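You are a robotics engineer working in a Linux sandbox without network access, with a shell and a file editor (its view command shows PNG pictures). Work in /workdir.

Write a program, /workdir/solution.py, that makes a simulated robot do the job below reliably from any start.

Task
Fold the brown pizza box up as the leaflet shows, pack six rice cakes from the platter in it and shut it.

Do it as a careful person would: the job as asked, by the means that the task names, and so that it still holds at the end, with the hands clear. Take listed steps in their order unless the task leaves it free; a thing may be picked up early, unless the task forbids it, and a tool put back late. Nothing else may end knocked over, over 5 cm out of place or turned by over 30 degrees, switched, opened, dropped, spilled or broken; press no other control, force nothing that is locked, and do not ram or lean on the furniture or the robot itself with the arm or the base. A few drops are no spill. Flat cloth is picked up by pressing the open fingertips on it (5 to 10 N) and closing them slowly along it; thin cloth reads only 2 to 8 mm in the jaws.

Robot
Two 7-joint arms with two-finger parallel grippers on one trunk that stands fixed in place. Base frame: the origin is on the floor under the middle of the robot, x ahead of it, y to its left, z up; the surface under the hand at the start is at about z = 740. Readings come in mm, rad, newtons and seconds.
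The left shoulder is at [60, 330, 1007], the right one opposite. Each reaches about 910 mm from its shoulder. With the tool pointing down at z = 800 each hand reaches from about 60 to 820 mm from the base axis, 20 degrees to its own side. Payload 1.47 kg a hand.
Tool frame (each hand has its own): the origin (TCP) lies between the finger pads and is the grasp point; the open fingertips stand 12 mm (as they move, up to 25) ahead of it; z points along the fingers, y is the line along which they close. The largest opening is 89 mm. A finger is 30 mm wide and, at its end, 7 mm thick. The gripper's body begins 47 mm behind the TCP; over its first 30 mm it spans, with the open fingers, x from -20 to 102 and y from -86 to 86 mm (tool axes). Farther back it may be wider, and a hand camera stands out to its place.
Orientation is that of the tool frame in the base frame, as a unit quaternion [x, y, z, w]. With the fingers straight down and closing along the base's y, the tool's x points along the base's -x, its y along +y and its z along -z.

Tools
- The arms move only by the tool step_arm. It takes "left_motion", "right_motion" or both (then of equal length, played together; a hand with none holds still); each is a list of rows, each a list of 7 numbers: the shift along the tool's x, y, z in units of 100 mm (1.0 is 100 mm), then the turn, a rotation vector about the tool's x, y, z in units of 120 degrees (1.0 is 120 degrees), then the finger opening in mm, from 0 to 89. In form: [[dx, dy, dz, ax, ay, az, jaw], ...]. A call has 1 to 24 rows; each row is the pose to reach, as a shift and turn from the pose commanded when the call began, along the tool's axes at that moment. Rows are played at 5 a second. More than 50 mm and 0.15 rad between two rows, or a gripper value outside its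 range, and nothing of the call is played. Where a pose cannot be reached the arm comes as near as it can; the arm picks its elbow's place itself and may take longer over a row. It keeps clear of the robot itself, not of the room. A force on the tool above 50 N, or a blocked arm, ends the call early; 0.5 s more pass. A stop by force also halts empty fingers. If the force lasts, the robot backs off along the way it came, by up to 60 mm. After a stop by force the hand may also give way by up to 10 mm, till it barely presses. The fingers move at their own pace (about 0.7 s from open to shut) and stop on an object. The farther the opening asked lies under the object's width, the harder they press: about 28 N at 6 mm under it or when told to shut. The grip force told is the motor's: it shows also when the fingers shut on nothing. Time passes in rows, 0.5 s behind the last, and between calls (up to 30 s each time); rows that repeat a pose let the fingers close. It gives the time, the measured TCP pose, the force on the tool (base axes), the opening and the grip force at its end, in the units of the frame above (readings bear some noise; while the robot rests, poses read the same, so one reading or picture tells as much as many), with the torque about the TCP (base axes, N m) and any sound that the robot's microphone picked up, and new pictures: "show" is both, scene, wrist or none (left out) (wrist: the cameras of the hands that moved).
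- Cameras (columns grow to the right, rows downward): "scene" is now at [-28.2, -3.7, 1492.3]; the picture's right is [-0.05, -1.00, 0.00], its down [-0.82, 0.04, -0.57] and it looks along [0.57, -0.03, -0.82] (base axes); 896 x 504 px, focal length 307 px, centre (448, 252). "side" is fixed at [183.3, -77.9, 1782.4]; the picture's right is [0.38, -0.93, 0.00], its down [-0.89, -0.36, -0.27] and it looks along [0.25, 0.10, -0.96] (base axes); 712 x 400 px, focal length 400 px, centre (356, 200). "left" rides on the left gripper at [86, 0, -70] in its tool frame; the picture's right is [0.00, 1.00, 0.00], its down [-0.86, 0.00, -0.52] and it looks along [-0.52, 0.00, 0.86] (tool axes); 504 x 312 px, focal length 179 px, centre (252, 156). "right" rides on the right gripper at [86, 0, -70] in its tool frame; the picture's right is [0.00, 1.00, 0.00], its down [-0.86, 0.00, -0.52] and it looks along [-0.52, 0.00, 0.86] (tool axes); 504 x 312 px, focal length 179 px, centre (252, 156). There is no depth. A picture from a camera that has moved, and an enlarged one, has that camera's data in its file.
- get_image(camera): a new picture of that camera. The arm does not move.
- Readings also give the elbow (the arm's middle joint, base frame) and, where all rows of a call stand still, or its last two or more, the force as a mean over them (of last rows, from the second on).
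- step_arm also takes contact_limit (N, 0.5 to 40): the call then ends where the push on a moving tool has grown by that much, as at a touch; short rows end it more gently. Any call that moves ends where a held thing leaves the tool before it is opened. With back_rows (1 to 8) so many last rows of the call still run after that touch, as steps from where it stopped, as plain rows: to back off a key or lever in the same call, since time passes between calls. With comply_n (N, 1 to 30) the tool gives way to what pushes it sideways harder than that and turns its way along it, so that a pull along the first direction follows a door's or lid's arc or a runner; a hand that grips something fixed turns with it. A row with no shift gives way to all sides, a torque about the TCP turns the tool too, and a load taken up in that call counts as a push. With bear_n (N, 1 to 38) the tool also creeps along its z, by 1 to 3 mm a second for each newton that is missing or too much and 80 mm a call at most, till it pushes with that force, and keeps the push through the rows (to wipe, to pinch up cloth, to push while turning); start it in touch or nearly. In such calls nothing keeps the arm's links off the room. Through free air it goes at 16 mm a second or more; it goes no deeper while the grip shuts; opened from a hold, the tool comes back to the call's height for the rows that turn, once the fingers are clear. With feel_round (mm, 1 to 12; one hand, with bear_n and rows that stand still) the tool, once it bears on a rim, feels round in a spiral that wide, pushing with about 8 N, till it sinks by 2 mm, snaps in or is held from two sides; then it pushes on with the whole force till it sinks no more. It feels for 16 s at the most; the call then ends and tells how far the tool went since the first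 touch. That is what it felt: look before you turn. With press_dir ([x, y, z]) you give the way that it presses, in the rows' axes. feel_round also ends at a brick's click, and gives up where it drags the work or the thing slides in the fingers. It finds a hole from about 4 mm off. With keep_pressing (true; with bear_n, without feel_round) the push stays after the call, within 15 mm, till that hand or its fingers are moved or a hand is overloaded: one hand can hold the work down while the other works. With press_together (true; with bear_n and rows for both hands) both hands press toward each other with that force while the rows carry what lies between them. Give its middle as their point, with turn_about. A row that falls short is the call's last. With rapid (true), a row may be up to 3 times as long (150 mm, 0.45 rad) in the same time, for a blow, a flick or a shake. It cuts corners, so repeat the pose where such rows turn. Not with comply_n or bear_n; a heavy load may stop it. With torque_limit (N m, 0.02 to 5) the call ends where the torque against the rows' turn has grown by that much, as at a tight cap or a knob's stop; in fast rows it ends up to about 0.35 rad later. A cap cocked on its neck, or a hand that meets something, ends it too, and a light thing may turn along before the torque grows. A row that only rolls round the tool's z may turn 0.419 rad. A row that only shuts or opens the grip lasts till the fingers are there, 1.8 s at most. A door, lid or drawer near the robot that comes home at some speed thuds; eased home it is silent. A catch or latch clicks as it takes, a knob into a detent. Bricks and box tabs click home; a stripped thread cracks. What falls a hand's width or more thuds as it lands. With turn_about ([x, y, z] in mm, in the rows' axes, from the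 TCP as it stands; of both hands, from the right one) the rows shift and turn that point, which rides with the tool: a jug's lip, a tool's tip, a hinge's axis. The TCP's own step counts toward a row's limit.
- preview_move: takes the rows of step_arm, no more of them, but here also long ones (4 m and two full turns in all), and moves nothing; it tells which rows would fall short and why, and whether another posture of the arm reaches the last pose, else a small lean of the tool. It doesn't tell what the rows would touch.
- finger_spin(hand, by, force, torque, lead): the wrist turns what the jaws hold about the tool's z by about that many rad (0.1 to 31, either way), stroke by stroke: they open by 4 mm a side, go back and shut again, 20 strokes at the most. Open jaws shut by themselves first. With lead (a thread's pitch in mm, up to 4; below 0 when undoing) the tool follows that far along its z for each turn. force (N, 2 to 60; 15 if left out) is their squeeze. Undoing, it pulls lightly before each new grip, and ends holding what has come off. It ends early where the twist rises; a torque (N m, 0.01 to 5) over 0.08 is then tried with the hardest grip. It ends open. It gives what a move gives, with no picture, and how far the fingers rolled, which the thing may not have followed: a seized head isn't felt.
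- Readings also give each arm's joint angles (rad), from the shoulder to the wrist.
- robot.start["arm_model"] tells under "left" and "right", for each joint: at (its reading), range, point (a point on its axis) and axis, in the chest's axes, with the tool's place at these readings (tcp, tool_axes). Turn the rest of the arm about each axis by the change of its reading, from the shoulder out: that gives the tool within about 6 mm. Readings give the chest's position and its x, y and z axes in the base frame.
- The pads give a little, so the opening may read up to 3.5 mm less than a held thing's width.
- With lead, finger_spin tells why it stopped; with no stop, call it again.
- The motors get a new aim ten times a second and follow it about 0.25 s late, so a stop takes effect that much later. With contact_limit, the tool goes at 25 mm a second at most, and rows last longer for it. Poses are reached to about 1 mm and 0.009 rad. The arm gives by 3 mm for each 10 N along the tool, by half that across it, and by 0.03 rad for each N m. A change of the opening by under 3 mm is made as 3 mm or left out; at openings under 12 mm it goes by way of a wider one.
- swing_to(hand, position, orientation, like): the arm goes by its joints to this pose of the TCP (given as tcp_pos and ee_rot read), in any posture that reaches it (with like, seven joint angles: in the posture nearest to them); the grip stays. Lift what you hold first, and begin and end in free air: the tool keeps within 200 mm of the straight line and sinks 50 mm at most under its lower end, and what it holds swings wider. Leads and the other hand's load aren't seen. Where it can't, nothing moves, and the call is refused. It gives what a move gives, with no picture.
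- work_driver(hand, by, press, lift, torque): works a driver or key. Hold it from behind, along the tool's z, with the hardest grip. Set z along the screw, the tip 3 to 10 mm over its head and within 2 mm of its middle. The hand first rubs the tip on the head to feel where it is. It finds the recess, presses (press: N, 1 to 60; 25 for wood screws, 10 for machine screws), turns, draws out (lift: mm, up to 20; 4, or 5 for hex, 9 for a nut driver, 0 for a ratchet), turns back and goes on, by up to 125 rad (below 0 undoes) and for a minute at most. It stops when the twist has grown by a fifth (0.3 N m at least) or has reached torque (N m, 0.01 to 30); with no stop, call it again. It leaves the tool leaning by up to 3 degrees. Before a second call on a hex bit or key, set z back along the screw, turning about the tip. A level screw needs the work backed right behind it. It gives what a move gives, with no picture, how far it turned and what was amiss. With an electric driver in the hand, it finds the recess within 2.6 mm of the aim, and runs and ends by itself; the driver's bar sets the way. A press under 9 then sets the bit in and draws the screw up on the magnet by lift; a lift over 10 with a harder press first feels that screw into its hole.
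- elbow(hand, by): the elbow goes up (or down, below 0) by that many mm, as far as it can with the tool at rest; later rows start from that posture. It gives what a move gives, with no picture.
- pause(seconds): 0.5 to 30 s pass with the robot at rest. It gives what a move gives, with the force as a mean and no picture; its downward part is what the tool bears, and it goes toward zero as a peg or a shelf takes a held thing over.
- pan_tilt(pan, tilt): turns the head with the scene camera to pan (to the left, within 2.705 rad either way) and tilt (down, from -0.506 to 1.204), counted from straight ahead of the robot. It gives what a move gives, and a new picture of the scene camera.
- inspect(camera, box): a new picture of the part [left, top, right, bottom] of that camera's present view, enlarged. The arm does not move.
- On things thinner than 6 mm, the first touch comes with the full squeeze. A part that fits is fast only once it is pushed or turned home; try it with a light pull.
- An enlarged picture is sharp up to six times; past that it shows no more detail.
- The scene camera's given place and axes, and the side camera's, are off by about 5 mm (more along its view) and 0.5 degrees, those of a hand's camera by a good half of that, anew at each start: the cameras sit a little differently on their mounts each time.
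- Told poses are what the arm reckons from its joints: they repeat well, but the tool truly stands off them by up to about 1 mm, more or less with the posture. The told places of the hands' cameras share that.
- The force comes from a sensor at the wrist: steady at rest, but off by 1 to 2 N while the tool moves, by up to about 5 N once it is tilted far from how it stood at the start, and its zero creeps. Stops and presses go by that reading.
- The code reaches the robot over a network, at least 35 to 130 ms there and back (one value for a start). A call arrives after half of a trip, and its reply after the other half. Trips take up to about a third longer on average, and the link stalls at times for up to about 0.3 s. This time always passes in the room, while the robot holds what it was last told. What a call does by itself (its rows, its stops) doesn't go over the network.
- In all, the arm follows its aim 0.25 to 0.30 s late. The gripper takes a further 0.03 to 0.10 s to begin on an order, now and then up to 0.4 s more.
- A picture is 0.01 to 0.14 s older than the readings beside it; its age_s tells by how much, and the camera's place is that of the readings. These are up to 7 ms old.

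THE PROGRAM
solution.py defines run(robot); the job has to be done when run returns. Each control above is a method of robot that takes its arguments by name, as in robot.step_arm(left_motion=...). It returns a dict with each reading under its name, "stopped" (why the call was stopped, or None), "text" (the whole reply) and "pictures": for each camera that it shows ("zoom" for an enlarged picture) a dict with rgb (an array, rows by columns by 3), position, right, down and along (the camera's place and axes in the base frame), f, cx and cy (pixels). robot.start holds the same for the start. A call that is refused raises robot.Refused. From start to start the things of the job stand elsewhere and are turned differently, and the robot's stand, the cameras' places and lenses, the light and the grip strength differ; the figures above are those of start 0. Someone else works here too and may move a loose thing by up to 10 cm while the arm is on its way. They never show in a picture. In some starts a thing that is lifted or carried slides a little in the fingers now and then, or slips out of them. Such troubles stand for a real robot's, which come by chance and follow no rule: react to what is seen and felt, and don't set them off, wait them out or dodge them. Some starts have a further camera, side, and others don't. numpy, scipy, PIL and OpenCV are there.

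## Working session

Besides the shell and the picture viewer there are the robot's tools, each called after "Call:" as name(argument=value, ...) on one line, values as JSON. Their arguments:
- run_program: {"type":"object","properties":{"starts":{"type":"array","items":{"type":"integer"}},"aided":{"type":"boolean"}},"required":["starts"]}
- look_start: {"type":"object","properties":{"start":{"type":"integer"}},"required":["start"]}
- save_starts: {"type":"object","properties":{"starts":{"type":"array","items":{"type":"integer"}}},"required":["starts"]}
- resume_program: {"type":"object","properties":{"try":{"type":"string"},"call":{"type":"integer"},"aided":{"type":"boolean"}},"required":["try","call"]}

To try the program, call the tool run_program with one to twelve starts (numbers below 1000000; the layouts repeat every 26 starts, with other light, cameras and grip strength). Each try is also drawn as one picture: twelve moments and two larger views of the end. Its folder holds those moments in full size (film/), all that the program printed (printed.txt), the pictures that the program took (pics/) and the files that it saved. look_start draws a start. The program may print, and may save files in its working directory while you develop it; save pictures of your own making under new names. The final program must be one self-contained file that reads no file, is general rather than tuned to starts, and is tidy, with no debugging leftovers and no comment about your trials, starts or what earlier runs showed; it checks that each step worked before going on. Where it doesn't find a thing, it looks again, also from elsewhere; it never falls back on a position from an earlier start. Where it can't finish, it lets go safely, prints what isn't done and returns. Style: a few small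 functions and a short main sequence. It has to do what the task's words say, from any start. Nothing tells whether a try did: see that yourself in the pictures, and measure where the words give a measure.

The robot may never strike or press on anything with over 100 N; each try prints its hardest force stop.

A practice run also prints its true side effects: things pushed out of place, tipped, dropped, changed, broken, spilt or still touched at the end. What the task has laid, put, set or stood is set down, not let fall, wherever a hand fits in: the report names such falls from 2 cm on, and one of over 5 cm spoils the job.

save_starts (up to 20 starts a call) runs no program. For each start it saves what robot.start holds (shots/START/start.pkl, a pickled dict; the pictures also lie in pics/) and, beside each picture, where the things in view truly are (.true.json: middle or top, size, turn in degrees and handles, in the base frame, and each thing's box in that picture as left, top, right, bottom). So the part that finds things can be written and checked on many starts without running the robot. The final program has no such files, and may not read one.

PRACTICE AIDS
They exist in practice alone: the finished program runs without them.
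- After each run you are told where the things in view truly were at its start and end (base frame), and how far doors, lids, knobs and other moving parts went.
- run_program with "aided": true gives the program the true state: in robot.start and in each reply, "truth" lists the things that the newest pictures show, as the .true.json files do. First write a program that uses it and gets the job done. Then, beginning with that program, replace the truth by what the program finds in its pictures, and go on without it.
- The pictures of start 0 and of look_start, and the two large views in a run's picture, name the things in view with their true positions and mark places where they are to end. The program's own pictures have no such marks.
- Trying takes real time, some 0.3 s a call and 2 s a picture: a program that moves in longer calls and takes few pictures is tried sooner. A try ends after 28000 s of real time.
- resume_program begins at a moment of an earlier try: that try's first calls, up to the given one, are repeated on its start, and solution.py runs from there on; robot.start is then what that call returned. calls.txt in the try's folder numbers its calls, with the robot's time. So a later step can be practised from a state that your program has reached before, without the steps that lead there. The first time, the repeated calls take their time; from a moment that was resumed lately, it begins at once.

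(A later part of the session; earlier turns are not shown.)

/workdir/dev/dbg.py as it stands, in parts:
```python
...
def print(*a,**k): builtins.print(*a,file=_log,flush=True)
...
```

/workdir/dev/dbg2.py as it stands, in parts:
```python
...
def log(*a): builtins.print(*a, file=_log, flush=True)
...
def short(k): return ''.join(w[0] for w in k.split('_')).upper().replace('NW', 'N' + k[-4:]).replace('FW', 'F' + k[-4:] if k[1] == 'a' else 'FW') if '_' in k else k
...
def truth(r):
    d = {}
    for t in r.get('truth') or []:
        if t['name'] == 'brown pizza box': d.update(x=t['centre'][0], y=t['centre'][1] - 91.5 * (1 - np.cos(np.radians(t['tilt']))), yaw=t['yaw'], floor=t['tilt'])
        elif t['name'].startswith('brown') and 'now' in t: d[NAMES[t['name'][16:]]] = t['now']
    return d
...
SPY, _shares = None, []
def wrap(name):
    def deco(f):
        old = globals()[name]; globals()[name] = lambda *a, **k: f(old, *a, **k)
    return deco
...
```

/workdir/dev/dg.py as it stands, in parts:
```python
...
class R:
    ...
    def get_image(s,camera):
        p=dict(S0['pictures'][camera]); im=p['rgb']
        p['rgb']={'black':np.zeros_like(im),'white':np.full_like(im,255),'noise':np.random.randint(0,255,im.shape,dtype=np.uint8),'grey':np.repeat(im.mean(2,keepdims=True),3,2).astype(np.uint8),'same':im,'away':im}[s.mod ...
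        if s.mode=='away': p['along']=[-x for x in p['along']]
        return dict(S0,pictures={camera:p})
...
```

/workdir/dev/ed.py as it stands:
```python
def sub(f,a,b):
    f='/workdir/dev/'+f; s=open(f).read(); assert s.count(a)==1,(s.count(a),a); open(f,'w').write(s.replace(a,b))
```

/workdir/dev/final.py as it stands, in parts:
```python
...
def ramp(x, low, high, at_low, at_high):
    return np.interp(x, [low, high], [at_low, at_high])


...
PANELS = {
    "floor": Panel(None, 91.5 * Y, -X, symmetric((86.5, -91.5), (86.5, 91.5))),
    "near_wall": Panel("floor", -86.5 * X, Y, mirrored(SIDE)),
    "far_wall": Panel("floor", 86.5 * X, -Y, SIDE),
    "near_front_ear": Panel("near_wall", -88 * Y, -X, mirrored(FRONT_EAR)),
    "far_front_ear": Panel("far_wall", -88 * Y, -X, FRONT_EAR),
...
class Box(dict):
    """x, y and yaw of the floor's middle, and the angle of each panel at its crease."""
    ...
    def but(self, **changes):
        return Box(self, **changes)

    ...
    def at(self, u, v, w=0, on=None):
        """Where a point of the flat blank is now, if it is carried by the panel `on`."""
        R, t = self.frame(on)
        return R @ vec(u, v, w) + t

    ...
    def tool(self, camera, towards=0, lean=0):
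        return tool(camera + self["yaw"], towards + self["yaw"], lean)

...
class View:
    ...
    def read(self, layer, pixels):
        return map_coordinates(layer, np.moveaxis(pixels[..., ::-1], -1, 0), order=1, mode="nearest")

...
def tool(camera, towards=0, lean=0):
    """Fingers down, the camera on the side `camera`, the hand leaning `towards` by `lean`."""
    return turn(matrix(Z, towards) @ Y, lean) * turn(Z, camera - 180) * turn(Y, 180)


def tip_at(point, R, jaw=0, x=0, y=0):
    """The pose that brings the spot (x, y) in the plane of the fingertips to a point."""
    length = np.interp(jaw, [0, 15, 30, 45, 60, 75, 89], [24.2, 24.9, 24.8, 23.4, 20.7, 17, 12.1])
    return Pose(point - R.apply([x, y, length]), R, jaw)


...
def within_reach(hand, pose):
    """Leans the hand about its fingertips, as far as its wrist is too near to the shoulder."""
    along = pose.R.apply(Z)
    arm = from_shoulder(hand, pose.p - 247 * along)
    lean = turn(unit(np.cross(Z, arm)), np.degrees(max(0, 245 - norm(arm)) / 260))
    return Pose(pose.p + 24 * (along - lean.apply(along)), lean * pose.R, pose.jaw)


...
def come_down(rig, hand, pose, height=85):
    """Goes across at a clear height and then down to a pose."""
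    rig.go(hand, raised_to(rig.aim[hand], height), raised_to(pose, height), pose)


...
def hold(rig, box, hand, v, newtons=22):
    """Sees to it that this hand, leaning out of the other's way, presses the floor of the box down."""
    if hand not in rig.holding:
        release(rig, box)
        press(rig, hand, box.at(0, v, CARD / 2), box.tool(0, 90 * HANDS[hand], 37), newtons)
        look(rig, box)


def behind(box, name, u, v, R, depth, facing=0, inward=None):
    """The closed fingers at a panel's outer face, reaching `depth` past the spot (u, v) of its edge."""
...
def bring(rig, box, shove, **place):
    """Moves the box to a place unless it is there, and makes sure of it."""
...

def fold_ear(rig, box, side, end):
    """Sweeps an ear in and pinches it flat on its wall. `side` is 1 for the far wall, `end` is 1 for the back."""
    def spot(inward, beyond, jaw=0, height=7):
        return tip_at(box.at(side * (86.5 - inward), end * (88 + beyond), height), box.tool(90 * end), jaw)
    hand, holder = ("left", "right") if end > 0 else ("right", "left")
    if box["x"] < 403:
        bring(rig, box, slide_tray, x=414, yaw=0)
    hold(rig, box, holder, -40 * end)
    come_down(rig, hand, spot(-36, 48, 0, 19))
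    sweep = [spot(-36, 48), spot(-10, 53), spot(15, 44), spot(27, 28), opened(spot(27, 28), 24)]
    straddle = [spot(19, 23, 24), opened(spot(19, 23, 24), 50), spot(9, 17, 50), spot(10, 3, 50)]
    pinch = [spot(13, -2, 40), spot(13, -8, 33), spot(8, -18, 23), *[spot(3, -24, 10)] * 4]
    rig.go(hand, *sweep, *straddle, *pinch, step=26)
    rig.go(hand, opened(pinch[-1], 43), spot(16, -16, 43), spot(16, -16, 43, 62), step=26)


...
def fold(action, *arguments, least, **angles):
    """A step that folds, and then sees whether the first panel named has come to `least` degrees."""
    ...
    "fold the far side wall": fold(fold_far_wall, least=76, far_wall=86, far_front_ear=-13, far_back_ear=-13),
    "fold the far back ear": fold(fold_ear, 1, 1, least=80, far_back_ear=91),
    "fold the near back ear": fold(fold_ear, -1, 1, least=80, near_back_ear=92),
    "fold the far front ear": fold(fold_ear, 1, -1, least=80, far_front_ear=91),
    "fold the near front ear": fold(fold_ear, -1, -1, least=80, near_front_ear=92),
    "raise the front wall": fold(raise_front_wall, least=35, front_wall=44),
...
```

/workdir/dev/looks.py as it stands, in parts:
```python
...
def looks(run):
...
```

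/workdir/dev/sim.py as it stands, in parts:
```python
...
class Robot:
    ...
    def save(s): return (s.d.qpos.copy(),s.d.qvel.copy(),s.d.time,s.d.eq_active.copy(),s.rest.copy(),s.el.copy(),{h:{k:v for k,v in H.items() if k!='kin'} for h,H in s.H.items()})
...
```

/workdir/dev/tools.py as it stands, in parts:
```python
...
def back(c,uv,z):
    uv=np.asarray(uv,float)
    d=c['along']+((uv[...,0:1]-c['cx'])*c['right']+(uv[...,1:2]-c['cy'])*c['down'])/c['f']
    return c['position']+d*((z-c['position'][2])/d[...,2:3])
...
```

View /workdir/runs/036_start281/film.png

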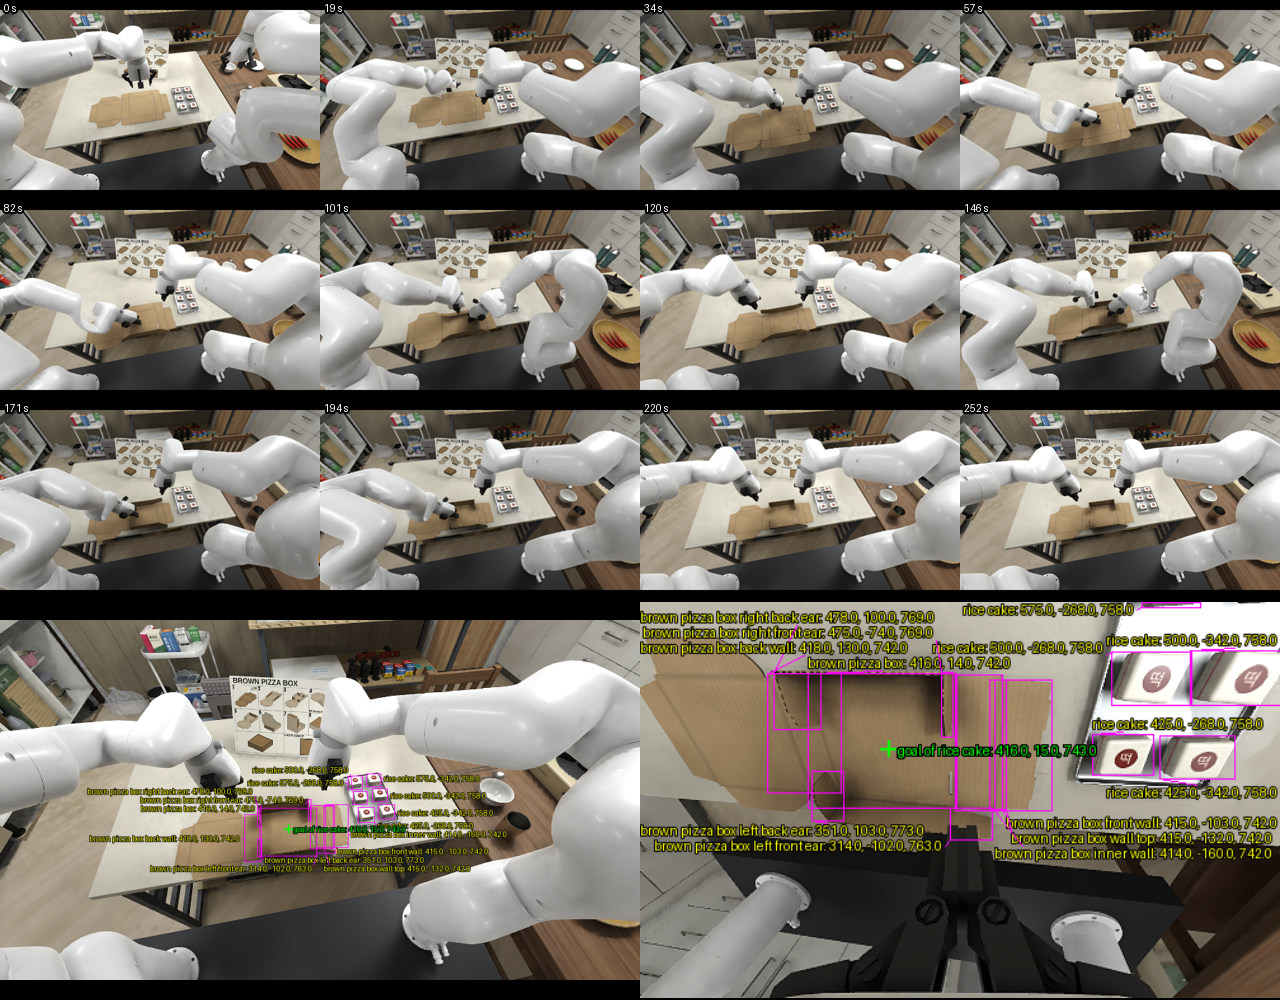

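```bash
cd /workdir/dev; cat dbg2.py; cat mk.sh; ls ../runs/036_start281/pics | grep png | tr '\n' ' '; cat mv.py; cat ../pr.sh
```

```text
# ================================================================ development only
import builtins, json, traceback, time as _time
np.set_printoptions(precision=1, suppress=True, linewidth=200)
LOCAL = globals().get('LOCAL')
_log = None if LOCAL else open('log.txt', 'w')
def log(*a): builtins.print(*a, file=_log, flush=True)
def keep(name, **d):
    if not LOCAL:
        with open(name, 'a') as f: f.write(json.dumps(d, default=lambda o: o.tolist() if hasattr(o, 'tolist') else list(o)) + '\n')
NAMES = {'left side': 'near_wall', 'right side': 'far_wall', 'left front ear': 'near_front_ear', 'right front ear': 'far_front_ear', 'left back ear': 'near_back_ear', 'right back ear': 'far_back_ear', 'front wall': 'front_wall', 'wall top': 'wall_top', 'inner wall': 'inner_wall', 'back wall': 'back_wall', 'lid': 'lid', 'lid flap': 'flap', 'left lid wing': 'near_wing', 'right lid wing': 'far_wing'}
def short(k): return ''.join(w[0] for w in k.split('_')).upper().replace('NW', 'N' + k[-4:]).replace('FW', 'F' + k[-4:] if k[1] == 'a' else 'FW') if '_' in k else k
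def extra(r): return [l[:200] for l in r['text'].split('\n') if l and not l.startswith(('time_s', 'left_', 'right_', 'chest', 'head', 'left joints', 'right joints', 'stopped', 'stops so far'))] or ''
def truth(r):
    d = {}
    for t in r.get('truth') or []:
        if t['name'] == 'brown pizza box': d.update(x=t['centre'][0], y=t['centre'][1] - 91.5 * (1 - np.cos(np.radians(t['tilt']))), yaw=t['yaw'], floor=t['tilt'])
        elif t['name'].startswith('brown') and 'now' in t: d[NAMES[t['name'][16:]]] = t['now']
    return d
def fmt(d): return ' '.join(f'{short(k)}={v:.0f}' if k != 'yaw' else f'yaw={v:.1f}' for k, v in d.items() if abs(v) > 1.5 or k == 'yaw')
class Spy:
    def __init__(s, robot): s.r, s.n, s.t, s.seen, s.shots, s.start, s.Refused, s.cakes = robot, 0, 0, {}, [], robot.start, robot.Refused, []
    def __getattr__(s, name):
        def call(**kw):
            s.n += 1
            try: r = getattr(s.r, name)(**kw)
            except s.Refused as e: log('   REFUSED', s.n, name, str(e)[:200]); raise
            s.t = r.get('time_s', s.t)
            if name == 'get_image':
                s.seen.update(truth(r)); s.shots.append(dict(cam=kw['camera'], call=s.n, position=[float(x) for x in r['pictures'][kw['camera']]['position']]))
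                s.cakes = [t for t in r.get('truth') or [] if t['name'] == 'rice cake']
            elif r['stopped'] or extra(r) and name != 'swing_to': log(f'   #{s.n} t={s.t}', str(r['stopped'])[:110], extra(r))
            if name == 'step_arm':
                keep('moves.jsonl', n=s.n, t=s.t, rows={k[0]: len(v) for k, v in kw.items() if k.endswith('motion')}, stopped=r['stopped'], **{k: v for k, v in r.items() if k.startswith(('left_', 'right_'))})
            return r
        return call
SPY, _shares = None, []
def wrap(name):
    def deco(f):
        old = globals()[name]; globals()[name] = lambda *a, **k: f(old, *a, **k)
    return deco
@wrap('fit')
def _(old, *a):
    r = old(*a); _shares.append(r[1]); return r
@wrap('look')
def _(old, rig, box, **angles):
    prior = dict(box); SPY.seen, SPY.shots = {}, []; _shares.clear(); t0 = _time.process_time()
    try: old(rig, box, **angles)
    finally:
        T = SPY.seen
        log(f'  look #{SPY.n} t={SPY.t} cpu={_time.process_time() - t0:.1f}', fmt({k: box[k] for k in ('x', 'y', 'yaw', *angles)}), 'sh', np.array2string(np.array(_shares[-1]), precision=2), 'SEARCHED' * (len(_shares) > 1 + bool(angles)),
            *(['| err', np.array([box[k] - T[k] for k in ('x', 'y', 'yaw')])] if 'x' in T else []), *(['| true', fmt({k: v for k, v in T.items() if k in angles or abs(v - box[k]) > 7 and k in PANELS})] if T else []))
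        keep('looks.jsonl', n=SPY.n, t=SPY.t, prior=prior, angles=angles, found=dict(box), shots=SPY.shots, truth=T, tints=rig.tints, mounts=rig.mounts, shares=_shares[-1])
        k = next(iter(angles), None)
        if k in T and abs(T[k] - box[k]) > 9 and globals().get('OVERRIDE'):
            log('  OVERRIDE', k); box.update({k: T[k] for k in angles if k in T})
@wrap('find_cakes')
def _(old, views, *a):
    r = old(views, *a); T = [vec(*t['centre'][:2], t['yaw']) for t in SPY.cakes]
    def err(c):
        t = min(T, key=lambda t: apart(t, c)); return f'({c[0]-t[0]:.1f},{c[1]-t[1]:.1f},{(c[2]-t[2]+45)%90-45:.0f})'
    log(f'    cakes #{SPY.n}', len(r), ' '.join(f'{c[0]:.0f},{c[1]:.0f}' + (err(c) if T else f',{c[2]:.0f}') for c in r)); return r
@wrap('grip_gently')
def _(old, rig):
    r = old(rig); log('    grip', r, rig.aim['right'].jaw, rig.pose('right').jaw, rig.grip('right')); return r
@wrap('set_down')
def _(old, rig, pose):
    g = rig.grip('right'); r = old(rig, pose); log('    set', r, g); return r
@wrap('bear')
def _(old, rig, hand, *a):
    f = rig.force(hand); old(rig, hand, *a); log('    bear', hand, rig.force(hand) - f)
@wrap('let_go')
def _(old, rig, box):
    log('  LET GO', traceback.format_exc(limit=-4)[-500:].replace('\n', ' ')); old(rig, box)
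@wrap('bring')
def _(old, rig, box, shove, **place):
    log('    bring', fmt(place)); old(rig, box, shove, **place)
@wrap('tuck_flap')
def _(old, rig, box):
    go = rig.go
    def spy(hand, *way, **k):
        r = go(hand, *way, **k); log('    tuck', hand, rig.force('left'), rig.force('right')); return r
    rig.go = spy
    try: old(rig, box)
    finally: del rig.go
def _step(i, name, step):
    def f(rig, box):
        log(f'== {i} {name} #{SPY.n} t={SPY.t}')
        state = dict(i=i, n=SPY.n, box=dict(box), aim={h: (a.p.tolist(), a.R.as_quat().tolist(), float(a.jaw)) for h, a in rig.aim.items()}, **{k: v for k, v in vars(rig).items() if k not in ('robot', 'last', 'aim', 'play', 'go')})
        keep('states.jsonl', **state)
        if LOCAL: SPY.r.keep(i, state)
        if i > globals().get('LAST', 99): raise SystemExit
        ok = step(rig, box)
        if i == 0: log('  ', fmt(box), 'edge', rig.edge, 'sh', np.array2string(np.array(_shares[-1]), precision=2), 'true', fmt(SPY.seen))
        if not ok: log('  FAILED CHECK', name)
        return ok
    return f
STEPS = {name: _step(i, name, step) for i, (name, step) in enumerate(STEPS.items())}
@wrap('run')
def _(old, robot):
    global SPY, STEPS, Rig, Box
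    SPY = Spy(robot); S = globals().get('STATE')
    try:
        if S:
            SPY.n = S['n']; rig, box = Rig(SPY), Box(S['box'])
            rig.aim = {h: Pose(vec(*p), Rotation.from_quat(q), j) for h, (p, q, j) in S['aim'].items()}
            for k, v in S.items():
                if k in vars(rig) and k != 'aim': setattr(rig, k, v)
            rig.holding, rig.mounts, rig.platter, rig.packed = set(S['holding']), {k: vec(*v) for k, v in S['mounts'].items()}, [vec(*c) for c in S['platter']], [tuple(p) for p in S['packed']]
            for name in list(STEPS)[S['i']:]:
                if not attempt(rig, box, STEPS[name]): let_go(rig, box); log('GAVE UP', name); break
        else: old(SPY)
    except SystemExit: pass
    except Exception: log(traceback.format_exc()); raise
    log('END', SPY.t, 'calls', SPY.n)
#!/bin/bash
cd /workdir/dev; cat p1_model.py <(echo) p2_see.py <(echo) p3_rig.py <(echo) p4_steps.py | cat -s > /dev/null; cat p1_model.py p2_see.py p3_rig.py p4_steps.py > final.py
if [ "$1" = dbg ]; then cat final.py dbg2.py > ../solution.py; elif [ "$1" = final ]; then cp final.py ../solution.py; fi; wc -l final.py
000_left.png 000_right.png 000_scene.png 000_side.png 001_left.png 002_right.png 003_scene.png 007_left.png 008_right.png 009_scene.png 019_left.png 020_right.png 021_scene.png 036_left.png 037_right.png 038_scene.png 043_right.png 044_scene.png 053_right.png 055_scene.png 061_left.png 062_scene.png 071_left.png 072_scene.png 080_left.png 081_right.png 082_scene.png 086_left.png 087_scene.png 092_left.png 093_scene.png 098_left.png 099_scene.png 105_right.png 106_scene.png 111_right.png 112_scene.png 119_left.png 120_right.png 121_scene.png 125_right.png 126_scene.png 133_left.png 134_right.png 135_scene.png 139_right.png 140_scene.png 146_left.png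 147_right.png 148_scene.png import sys,json,glob,numpy as np
np.set_printoptions(precision=2,suppress=True,linewidth=200)
d=glob.glob(f'/workdir/runs/{sys.argv[1]}*')[0]; a,b=int(sys.argv[2]),int(sys.argv[3]); hs=sys.argv[4] if len(sys.argv)>4 else 'lr'
for l in map(json.loads,open(d+'/moves.jsonl')):
    if a<=l['n']<=b:
        for h in('left','right'):
            if h[0] in hs and (h[0] in l['rows'] or hs!='lr'):
                print(l['n'],l['t'],h[0],l['rows'].get(h[0]),np.round(l[h+'_tcp_pos']),'F',np.round(l[h+'_wrist_force'],1),'w',l[h+'_gripper_width'],'g',l[h+'_grip_force'],'q',np.array(l[h+'_joint angles']),'el',np.round(l[h+'_elbow']),(l['stopped'] or '')[:30])
#!/bin/bash
d=$(ls -d /workdir/runs/$1*|head -1)
grep -v "None \['stops so far[^']*'\]$" $d/log.txt | sed 's/cpu=[0-9.]* //; s/  */ /g' | cut -c1-${2:-200}
```

```bash
cd /workdir; python - <<'E'
from PIL import Image, ImageDraw
d='runs/036_start281/pics/'
names=['043_right','053_right','061_left','071_left','080_left','081_right','092_left','098_left','111_right','119_left','120_right','147_right']
W,H=504,312
im=Image.new('RGB',(W*3,H*4))
for i,n in enumerate(names):
    a=Image.open(d+n+'.png').convert('RGB'); ImageDraw.Draw(a).text((4,4),n,fill='yellow'); im.paste(a,(W*(i%3),H*(i//3)))
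im.save('/tmp/m281.png')
E
```

```text
(no output)
```

View /tmp/m281.png

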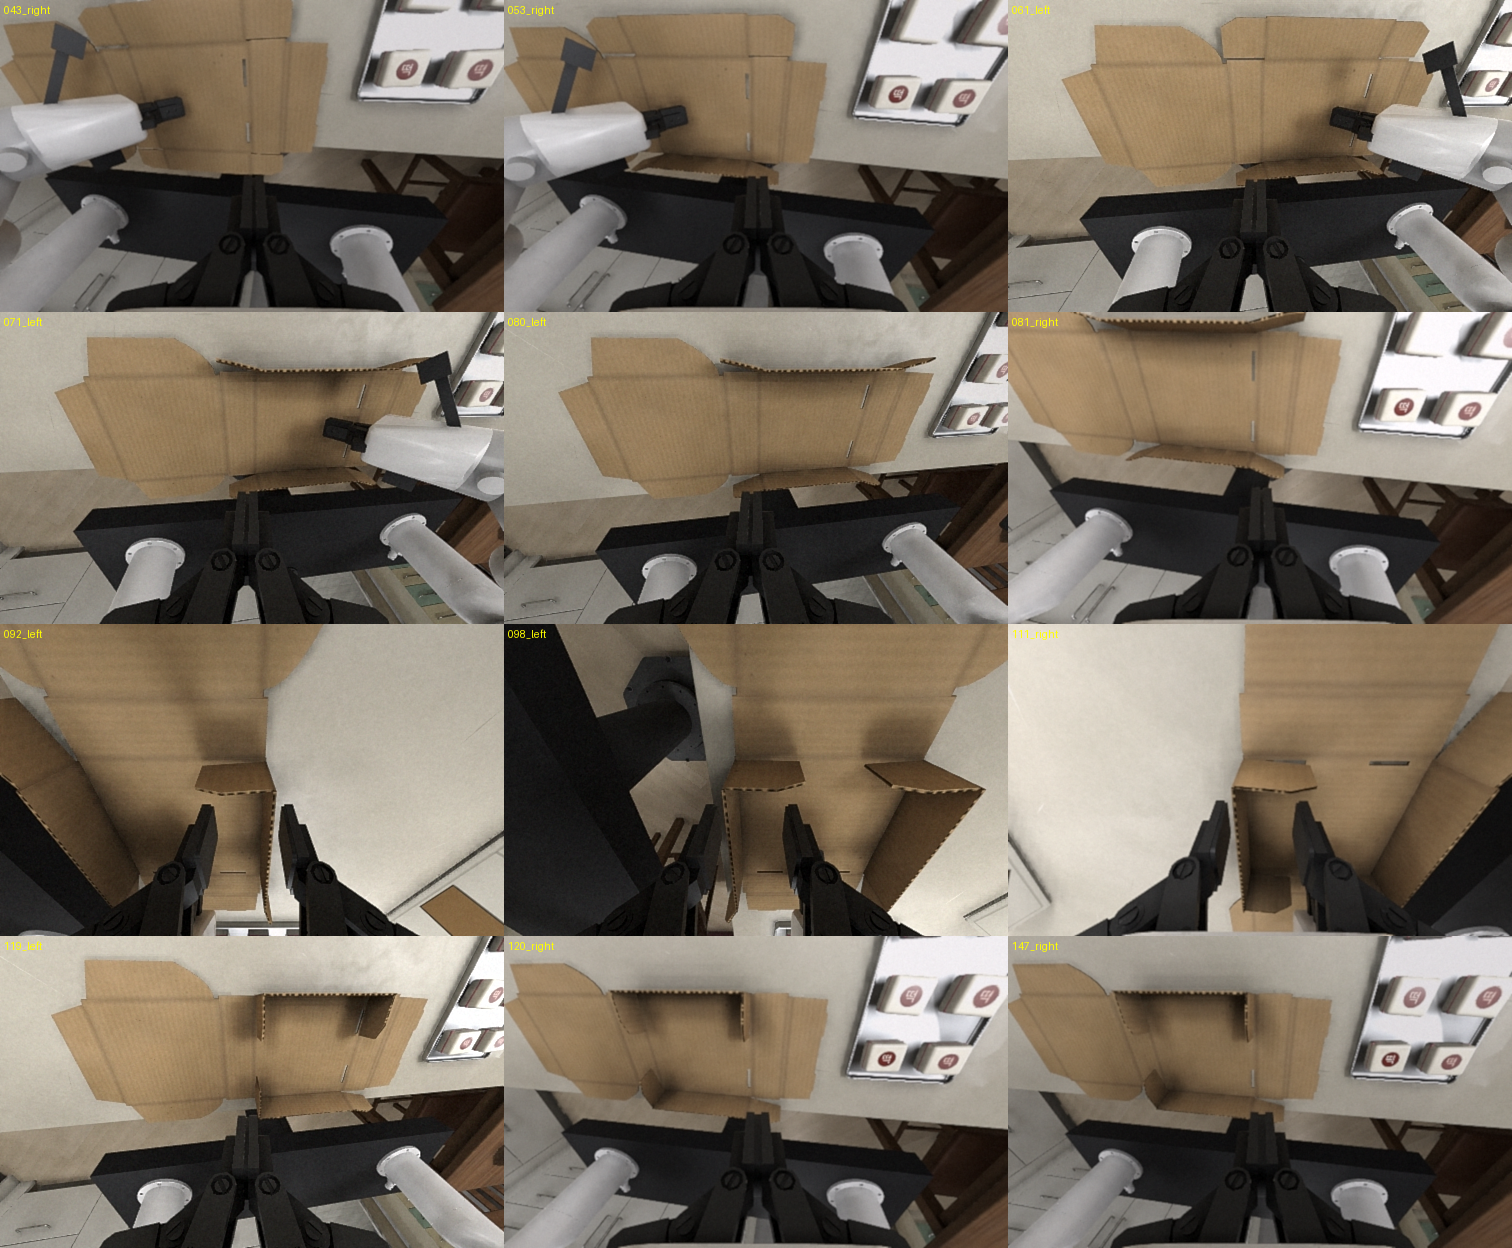

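```bash
cd /workdir/dev; python - <<'E'
import json,glob,numpy as np
# true wall/ear angles after the wall steps in earlier logged runs
for d in sorted(glob.glob('/workdir/runs/035*')+glob.glob('/workdir/runs/027*')):
    try: L=[json.loads(l) for l in open(d+'/looks.jsonl')]
    except Exception as e: continue
    out=d.split('/')[-1]
    for l in L:
        k=next(iter(l['angles']),None); T=l['truth']
        if k=='near_wall': out+=f" | x={T.get('x',0):.0f} y={T.get('y',0):.0f} NW {T.get('near_wall',0):.0f}({l['found']['near_wall']:.0f}) ears {T.get('near_front_ear',0):.0f}({l['found']['near_front_ear']:.0f}) {T.get('near_back_ear',0):.0f}"
        if k=='far_wall': out+=f" | FW {T.get('far_wall',0):.0f}({l['found']['far_wall']:.0f}) ears {T.get('far_front_ear',0):.0f} {T.get('far_back_ear',0):.0f}"
        if k=='far_front_ear': out+=f" | later NW {T.get('near_wall',0):.0f} nfe {T.get('near_front_ear',0):.0f} FW {T.get('far_wall',0):.0f}"
    print(out)
E
```

```text
027_start135 | FW 0(11) ears 0 0 | x=463 y=115 NW 86(87) ears -12(-13) -12 | FW 86(85) ears -11 0 | later NW 84 nfe 0 FW 85
027_start137 | FW 0(13) ears 1 0 | x=369 y=114 NW 86(87) ears -11(-13) -11 | FW 86(86) ears -13 0 | later NW 84 nfe 0 FW 85
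027_start139 | FW 0(15) ears 1 0 | x=364 y=115 NW 86(87) ears -13(-13) -13 | FW 86(89) ears -13 0 | later NW 86 nfe 0 FW 85
027_start141 | FW 0(14) ears 0 0 | x=367 y=63 NW 87(88) ears -16(-17) -16 | FW 86(89) ears -11 0 | later NW 85 nfe 0 FW 85
027_start142 | FW 0(13) ears 1 0 | x=519 y=115 NW 86(88) ears -12(-12) -12 | FW 86(88) ears -11 0 | later NW 84 nfe 0 FW 85
027_start146 | FW 0(12) ears 0 0 | x=366 y=13 NW 88(89) ears -18(-19) -18 | FW 86(90) ears -12 0 | later NW 86 nfe 0 FW 85
027_start147 | FW 0(11) ears 1 0 | x=411 y=64 NW 86(88) ears -12(-13) -12 | FW 87(85) ears -14 0 | later NW 84 nfe 0 FW 87
027_start150 | FW 0(13) ears 1 0 | x=416 y=63 NW 86(88) ears -12(-13) -12 | FW 86(89) ears -12 0 | later NW 84 nfe 0 FW 86
027_start151 | FW 0(12) ears 1 0 | x=364 y=12 NW 87(88) ears -16(-17) -16 | FW 86(86) ears -13 0 | later NW 85 nfe 0 FW 87
027_start153 | FW 0(13) ears 0 0 | x=367 y=114 NW 86(88) ears -13(-13) -13 | FW 86(86) ears -13 0 | later NW 85 nfe 0 FW 84
027_start154 | FW 0(12) ears 1 0 | x=363 y=63 NW 86(88) ears -13(-14) -13 | FW 87(90) ears -15 0 | later NW 84 nfe 0 FW 85
027_start156 | FW 0(12) ears 1 0 | x=364 y=116 NW 86(90) ears -13(-12) -13 | FW 86(86) ears -13 0 | later NW 84 nfe 0 FW 84
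035_start210 | FW 0(11) ears 1 0 | x=517 y=115 NW 86(88) ears -12(-13) -12 | FW 86(90) ears -12 0 | later NW 84 nfe 0 FW 83
035_start222 | FW 0(15) ears 0 0 | x=464 y=115 NW 86(88) ears -12(-13) -12 | FW 86(91) ears -11 0 | later NW 84 nfe 0 FW 86
035_start234 | FW 0(13) ears 1 0 | x=364 y=116 NW 0(2) ears 0(-0) -0 | x=365 y=115 NW 86(88) ears -12(-12) -12 | FW 86(89) ears -13 0 | later NW 84 nfe 0 FW 87
035_start237 | FW 0(11) ears 1 0 | x=464 y=113 NW 86(87) ears -12(-13) -12 | FW 86(86) ears -13 0 | later NW 82 nfe 0 FW 87
035_start239 | FW 0(13) ears 0 0 | x=464 y=116 NW 86(89) ears -12(-13) -12 | FW 86(86) ears -13 0 | later NW 83 nfe 0 FW 87
035_start241 | FW 0(13) ears 1 0 | x=368 y=115 NW 86(88) ears -12(-13) -12 | FW 86(86) ears -13 0 | later NW 85 nfe 0 FW 85
035_start243 | FW 0(13) ears 1 0 | x=365 y=115 NW 86(88) ears -12(-13) -12 | FW 86(90) ears -13 0 | later NW 84 nfe 0 FW 85
035_start245 | FW 0(14) ears 0 0 | x=367 y=64 NW 88(90) ears -17(-17) -17 | FW 86(86) ears -12 0 | later NW 85 nfe 0 FW 84
035_start249 | FW 0(13) ears 1 0 | x=468 y=115 NW 86(89) ears -13(-13) -13 | FW 86(85) ears -12 0 | later NW 85 nfe 0 FW 84
035_start251 | FW 0(13) ears 1 0 | x=413 y=64 NW 86(87) ears -12(-14) -12 | FW 86(89) ears -12 0 | later NW 84 nfe 0 FW 87
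035_start253 | FW 0(15) ears 0 0 | x=466 y=116 NW 86(88) ears -13(-13) -13 | FW 86(90) ears -11 0 | later NW 84 nfe 0 FW 85
035_start257 | FW 0(14) ears 1 0 | x=364 y=114 NW 86(88) ears -12(-13) -12 | FW 86(89) ears -13 0 | later NW 85 nfe 0 FW 85
```

```bash
cd /workdir/dev; python - <<'E'
exec(open('final.py').read())
np.set_printoptions(precision=1,suppress=True)
for x,y in((364,115),(367,64),(363,63),(366,13),(351,16),(356,16),(411,64)):
    box=Box(x=x,y=y)
    out=f'{x},{y}: '
    for angle in (0,60,90,120,140,155):
        R = box.tool(0, 180, ramp(angle, 55, 90, 35, 0))
        p=behind(box.but(near_wall=angle), "near_wall", -136.5, -20, R, ramp(angle, 90, 130, 13, 10))
        q=within_reach('right',p)
        out+=f'{angle}: lean {np.degrees((p.R.inv()*q.R).magnitude()):.1f}  '
    print(out, p.p, (p.p+24*p.R.apply(Z)-box.at(0,0)))
E
python mv.py 035_start245 36 46; python mv.py 035_start241 36 46; python mv.py 027_start146 36 46;  python mv.py 027_start154 36 46
```

```text
364,115: 0: lean 0.0  60: lean 0.0  90: lean 0.0  120: lean 0.0  140: lean 0.0  155: lean 0.0   [298.2  95.  784. ] [-65.8 -20.   18.5]
367,64: 0: lean 0.0  60: lean 0.0  90: lean 0.0  120: lean 0.0  140: lean 0.0  155: lean 0.0   [301.2  44.  784. ] [-65.8 -20.   18.5]
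363,63: 0: lean 0.0  60: lean 0.0  90: lean 0.0  120: lean 0.0  140: lean 0.0  155: lean 0.0   [297.2  43.  784. ] [-65.8 -20.   18.5]
366,13: 0: lean 0.0  60: lean 0.0  90: lean 0.0  120: lean 0.0  140: lean 0.0  155: lean 0.0   [300.2  -7.  784. ] [-65.8 -20.   18.5]
351,16: 0: lean 0.0  60: lean 0.0  90: lean 0.0  120: lean 0.0  140: lean 0.0  155: lean 0.0   [285.2  -4.  784. ] [-65.8 -20.   18.5]
356,16: 0: lean 0.0  60: lean 0.0  90: lean 0.0  120: lean 0.0  140: lean 0.0  155: lean 0.0   [290.2  -4.  784. ] [-65.8 -20.   18.5]
411,64: 0: lean 0.0  60: lean 0.0  90: lean 0.0  120: lean 0.0  140: lean 0.0  155: lean 0.0   [345.2  44.  784. ] [-65.8 -20.   18.5]
36 55.5 r 9 [175.  40. 786.] F [0.  0.4 0.1] w 0.0 g 22.0 q [-0.3  -0.47  1.86  2.6  -0.4   0.42  1.93] el [ -65. -238. 1261.] 
37 56.8 r 3 [206.  41. 740.] F [0.2 0.3 0.2] w 0.0 g 22.5 q [-0.59 -0.62  2.08  2.58 -0.35  0.23  1.9 ] el [ -73. -185. 1230.] 
38 61.4 r 20 [296.  42. 789.] F [-13.2  -7.   15.1] w 0.0 g 22.1 q [-1.37 -0.31  2.39  2.33  0.37  0.62  0.71] el [  70. -200. 1274.] 
40 71.8 r 11 [215.  41. 833.] F [ 0.5 -0.1  0.3] w 0.0 g 22.8 q [-0.06 -0.16  1.4   2.57 -0.61  0.55  1.84] el [  25. -276. 1298.] 
41 73.9 r 7 [384. -66. 962.] F [0.3 0.5 0.3] w 0.0 g 23.0 q [ 0.4  -0.23  0.22  2.31  0.2   0.98  0.48] el [  41. -325. 1304.] 
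44 79.8 l 7 [380. 194. 962.] F [ 0.2 -1.1 -0.2] w 0.0 g 22.8 q [ 1.23 -0.67 -0.79  2.49 -0.38  1.1   0.73] el [  44.  486. 1260.] 
45 81.9 r 7 [368.  21. 774.] F [ 0.2 -0.1  0.3] w 0.0 g 22.7 q [ 0.54  0.28  0.23  2.41  1.57  0.41 -0.75] el [ 166. -253. 1274.] 
46 83.1 r 3 [368.  20. 764.] F [-1.3 -1.3  8. ] w 0.0 g 22.9 q [ 0.54  0.31  0.23  2.4   1.62  0.41 -0.81] el [ 174. -249. 1270.] 
36 60.6 l 2 [365. 154. 764.] F [-3.8 -3.1 28.1] w 0.0 g 19.1 q [-0.14  0.11  0.43  2.69  1.39  0.58 -0.98] el [ 142.  320. 1293.] 
39 63.6 r 9 [175.  88. 785.] F [ 0.1 -0.3 -0.8] w 0.0 g 19.2 q [ 1.25  0.27  0.28  2.36 -1.07  0.8   2.37] el [  86. -206. 1276.] 
40 64.9 r 3 [208.  89. 741.] F [-0.4  0.4 -1. ] w 0.0 g 19.4 q [ 1.23  0.41  0.21  2.32 -1.23  0.73  2.47] el [ 105. -174. 1256.] 
41 69.6 r 20 [296.  92. 790.] F [-10.5  -5.4  12. ] w 0.0 g 19.8 q [ 0.7   0.35  0.37  2.18 -0.2   0.64  1.18] el [ 160. -222. 1265.] 
43 80.4 r 11 [214.  90. 833.] F [-0.1  0.4 -0.6] w 0.0 g 19.4 q [ 1.11  0.12  0.27  2.38 -0.82  0.71  2.  ] el [  85. -248. 1292.] 
44 82.5 r 7 [385. -16. 962.] F [ 0.7  0.2 -0.4] w 0.0 g 19.2 q [ 0.87 -0.12 -0.14  2.21  0.12  0.95  0.63] el [  77. -322. 1304.] 
36 59.0 r 9 [173. -12. 785.] F [ 0.1 -0.1 -0.1] w 0.0 g 22.5 q [ 0.11 -1.11  1.79  2.72  1.    0.6   0.95] el [-211. -308. 1127.] 
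37 60.2 r 3 [204. -11. 740.] F [ 0.3 -0.3 -0.1] w 0.0 g 22.4 q [-0.16 -1.07  2.02  2.67  1.18  0.39  0.8 ] el [-197. -241. 1128.] 
38 64.9 r 20 [294.  -9. 788.] F [-14.5  -4.   15.9] w 0.0 g 22.3 q [-0.8  -0.63  1.77  2.44  0.92  0.81  0.24] el [ -29. -164. 1238.] 
40 76.2 r 11 [214. -11. 833.] F [ 0.2  0.  -0.2] w 0.0 g 22.3 q [ 0.02 -0.99  1.52  2.72  0.92  0.67  0.71] el [-185. -282. 1169.] 
41 78.4 r 7 [ 385. -116.  962.] F [ 0.5 -0.3 -0.5] w 0.0 g 22.4 q [-0.41 -0.47  0.82  2.37  0.53  1.12  0.1 ] el [ -17. -255. 1285.] 
44 85.0 l 7 [378. 143. 962.] F [-0.2 -0.4  0.3] w 0.0 g 22.9 q [ 0.92 -0.43 -0.42  2.46 -0.06  1.    0.59] el [  30.  405. 1293.] 
45 87.1 r 7 [369. -31. 775.] F [ 0.2 -0.2 -0.4] w 0.0 g 22.5 q [-0.21  0.3   0.87  2.52  1.41  0.31 -0.78] el [ 185. -316. 1277.] 
46 88.3 r 3 [368. -32. 764.] F [-1.3 -2.1 12.6] w 0.0 g 22.7 q [-0.21  0.35  0.87  2.51  1.46  0.27 -0.85] el [ 199. -318. 1270.] 
36 57.1 r 3 [202.  37. 741.] F [ 1.5 -1.  -2.2] w 0.0 g 14.8 q [ 0.46  0.5   0.96  2.48 -1.5   0.99  2.6 ] el [ 190. -217. 1250.] 
37 61.7 r 20 [291.  41. 789.] F [-10.6  -7.3  17. ] w 0.0 g 18.5 q [-0.17  0.56  1.19  2.31 -0.79  0.77  1.54] el [ 239. -312. 1244.] 
39 72.0 r 11 [210.  37. 832.] F [ 1.2 -0.8 -1.9] w 0.0 g 15.5 q [ 0.11 -0.11  1.24  2.58 -0.69  0.59  1.9 ] el [  40. -282. 1300.] 
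40 74.0 r 7 [381. -67. 962.] F [ 0.  -0.3 -0.4] w 0.0 g 15.2 q [ 0.45 -0.23  0.17  2.32  0.19  0.98  0.48] el [  41. -330. 1304.] 
43 81.0 l 7 [373. 193. 961.] F [ 0.   0.1 -0.6] w 0.0 g 18.3 q [ 1.22 -0.68 -0.77  2.51 -0.38  1.1   0.76] el [  41.  489. 1258.] 
44 83.0 r 7 [364.  20. 775.] F [ 0.  -0.5  0.9] w 0.0 g 15.2 q [ 0.61  0.27  0.16  2.42  1.56  0.43 -0.74] el [ 160. -250. 1276.] 
45 84.2 r 3 [363.  19. 763.] F [-1.3 -2.   8.8] w 0.0 g 15.0 q [ 0.6   0.3   0.16  2.41  1.63  0.42 -0.81] el [ 168. -245. 1271.] 
46 85.2 r 2 [363.  19. 763.] F [-3.3 -2.1 21.5] w 0.0 g 14.8 q [ 0.6   0.3   0.17  2.41  1.64  0.43 -0.84] el [ 169. -245. 1271.] 
```

```bash
cd /workdir/dev; python - <<'E'
from ed import sub
sub('p4_steps.py','''def fold_ear(rig, box, side, end):
    """Sweeps an ear in and pinches it flat on its wall. `side` is 1 for the far wall, `end` is 1 for the back."""
    def spot(inward, beyond, jaw=0, height=7):
        return tip_at(box.at(side * (86.5 - inward), end * (88 + beyond), height), box.tool(90 * end), jaw)
    hand, holder = ("left", "right") if end > 0 else ("right", "left")
    if box["x"] < 403:
        bring(rig, box, slide_tray, x=414, yaw=0)
    hold(rig, box, holder, -40 * end)
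    come_down(rig, hand, spot(-36, 48, 0, 19))
    sweep = [spot(-36, 48), spot(-10, 53),''','''def fold_ear(rig, box, name):
    """Comes down outside an ear, however far it splays, sweeps it in and pinches it flat on its wall."""
    def spot(inward, beyond, jaw=0, height=7):
        return tip_at(box.at(side * (86.5 - inward), end * (88 + beyond), height), box.tool(90 * end), jaw)
    side, end = np.sign(PANELS[name].outline[0])
    hand, holder = ("left", "right") if end > 0 else ("right", "left")
    if box["x"] < 403:
        bring(rig, box, slide_tray, x=414, yaw=0)
    hold(rig, box, holder, -40 * end)
    outside = -24 - max(15, 90 - box[PANELS[name].parent] - box[name])
    come_down(rig, hand, spot(outside, 48, 0, 19))
    sweep = [spot(outside, 48), spot(-10, 53),''')
sub('p4_steps.py','''fold(fold_ear, 1, 1, least=80, far_back_ear=91)''','''fold(fold_ear, "far_back_ear", least=80, far_back_ear=91)''')
sub('p4_steps.py','''fold(fold_ear, -1, 1, least=80, near_back_ear=92)''','''fold(fold_ear, "near_back_ear", least=80, near_back_ear=92)''')
sub('p4_steps.py','''fold(fold_ear, 1, -1, least=80, far_front_ear=91)''','''fold(fold_ear, "far_front_ear", least=80, far_front_ear=91)''')
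sub('p4_steps.py','''fold(fold_ear, -1, -1, least=80, near_front_ear=92)''','''fold(fold_ear, "near_front_ear", least=80, near_front_ear=92)''')
E
./mk.sh dbg; cat > b_walls.py <<'E'
LAST = 8
@wrap('look')
def _(old, rig, box, **angles):
    try: old(rig, box, **angles)
    finally:
        r = SPY.r.get_image(camera='scene'); T = truth(r) | SPY.seen
        log('        walls', ' '.join(f'{short(k)}={T[k]:.0f}({box[k]:.0f})' for k in ('near_wall', 'near_front_ear', 'near_back_ear', 'far_wall', 'far_front_ear', 'far_back_ear') if k in T))
E
cat final.py dbg2.py b_walls.py > ../solution.py; python -c "import ast;ast.parse(open('/workdir/solution.py').read())"
```

```text
1163 final.py
```

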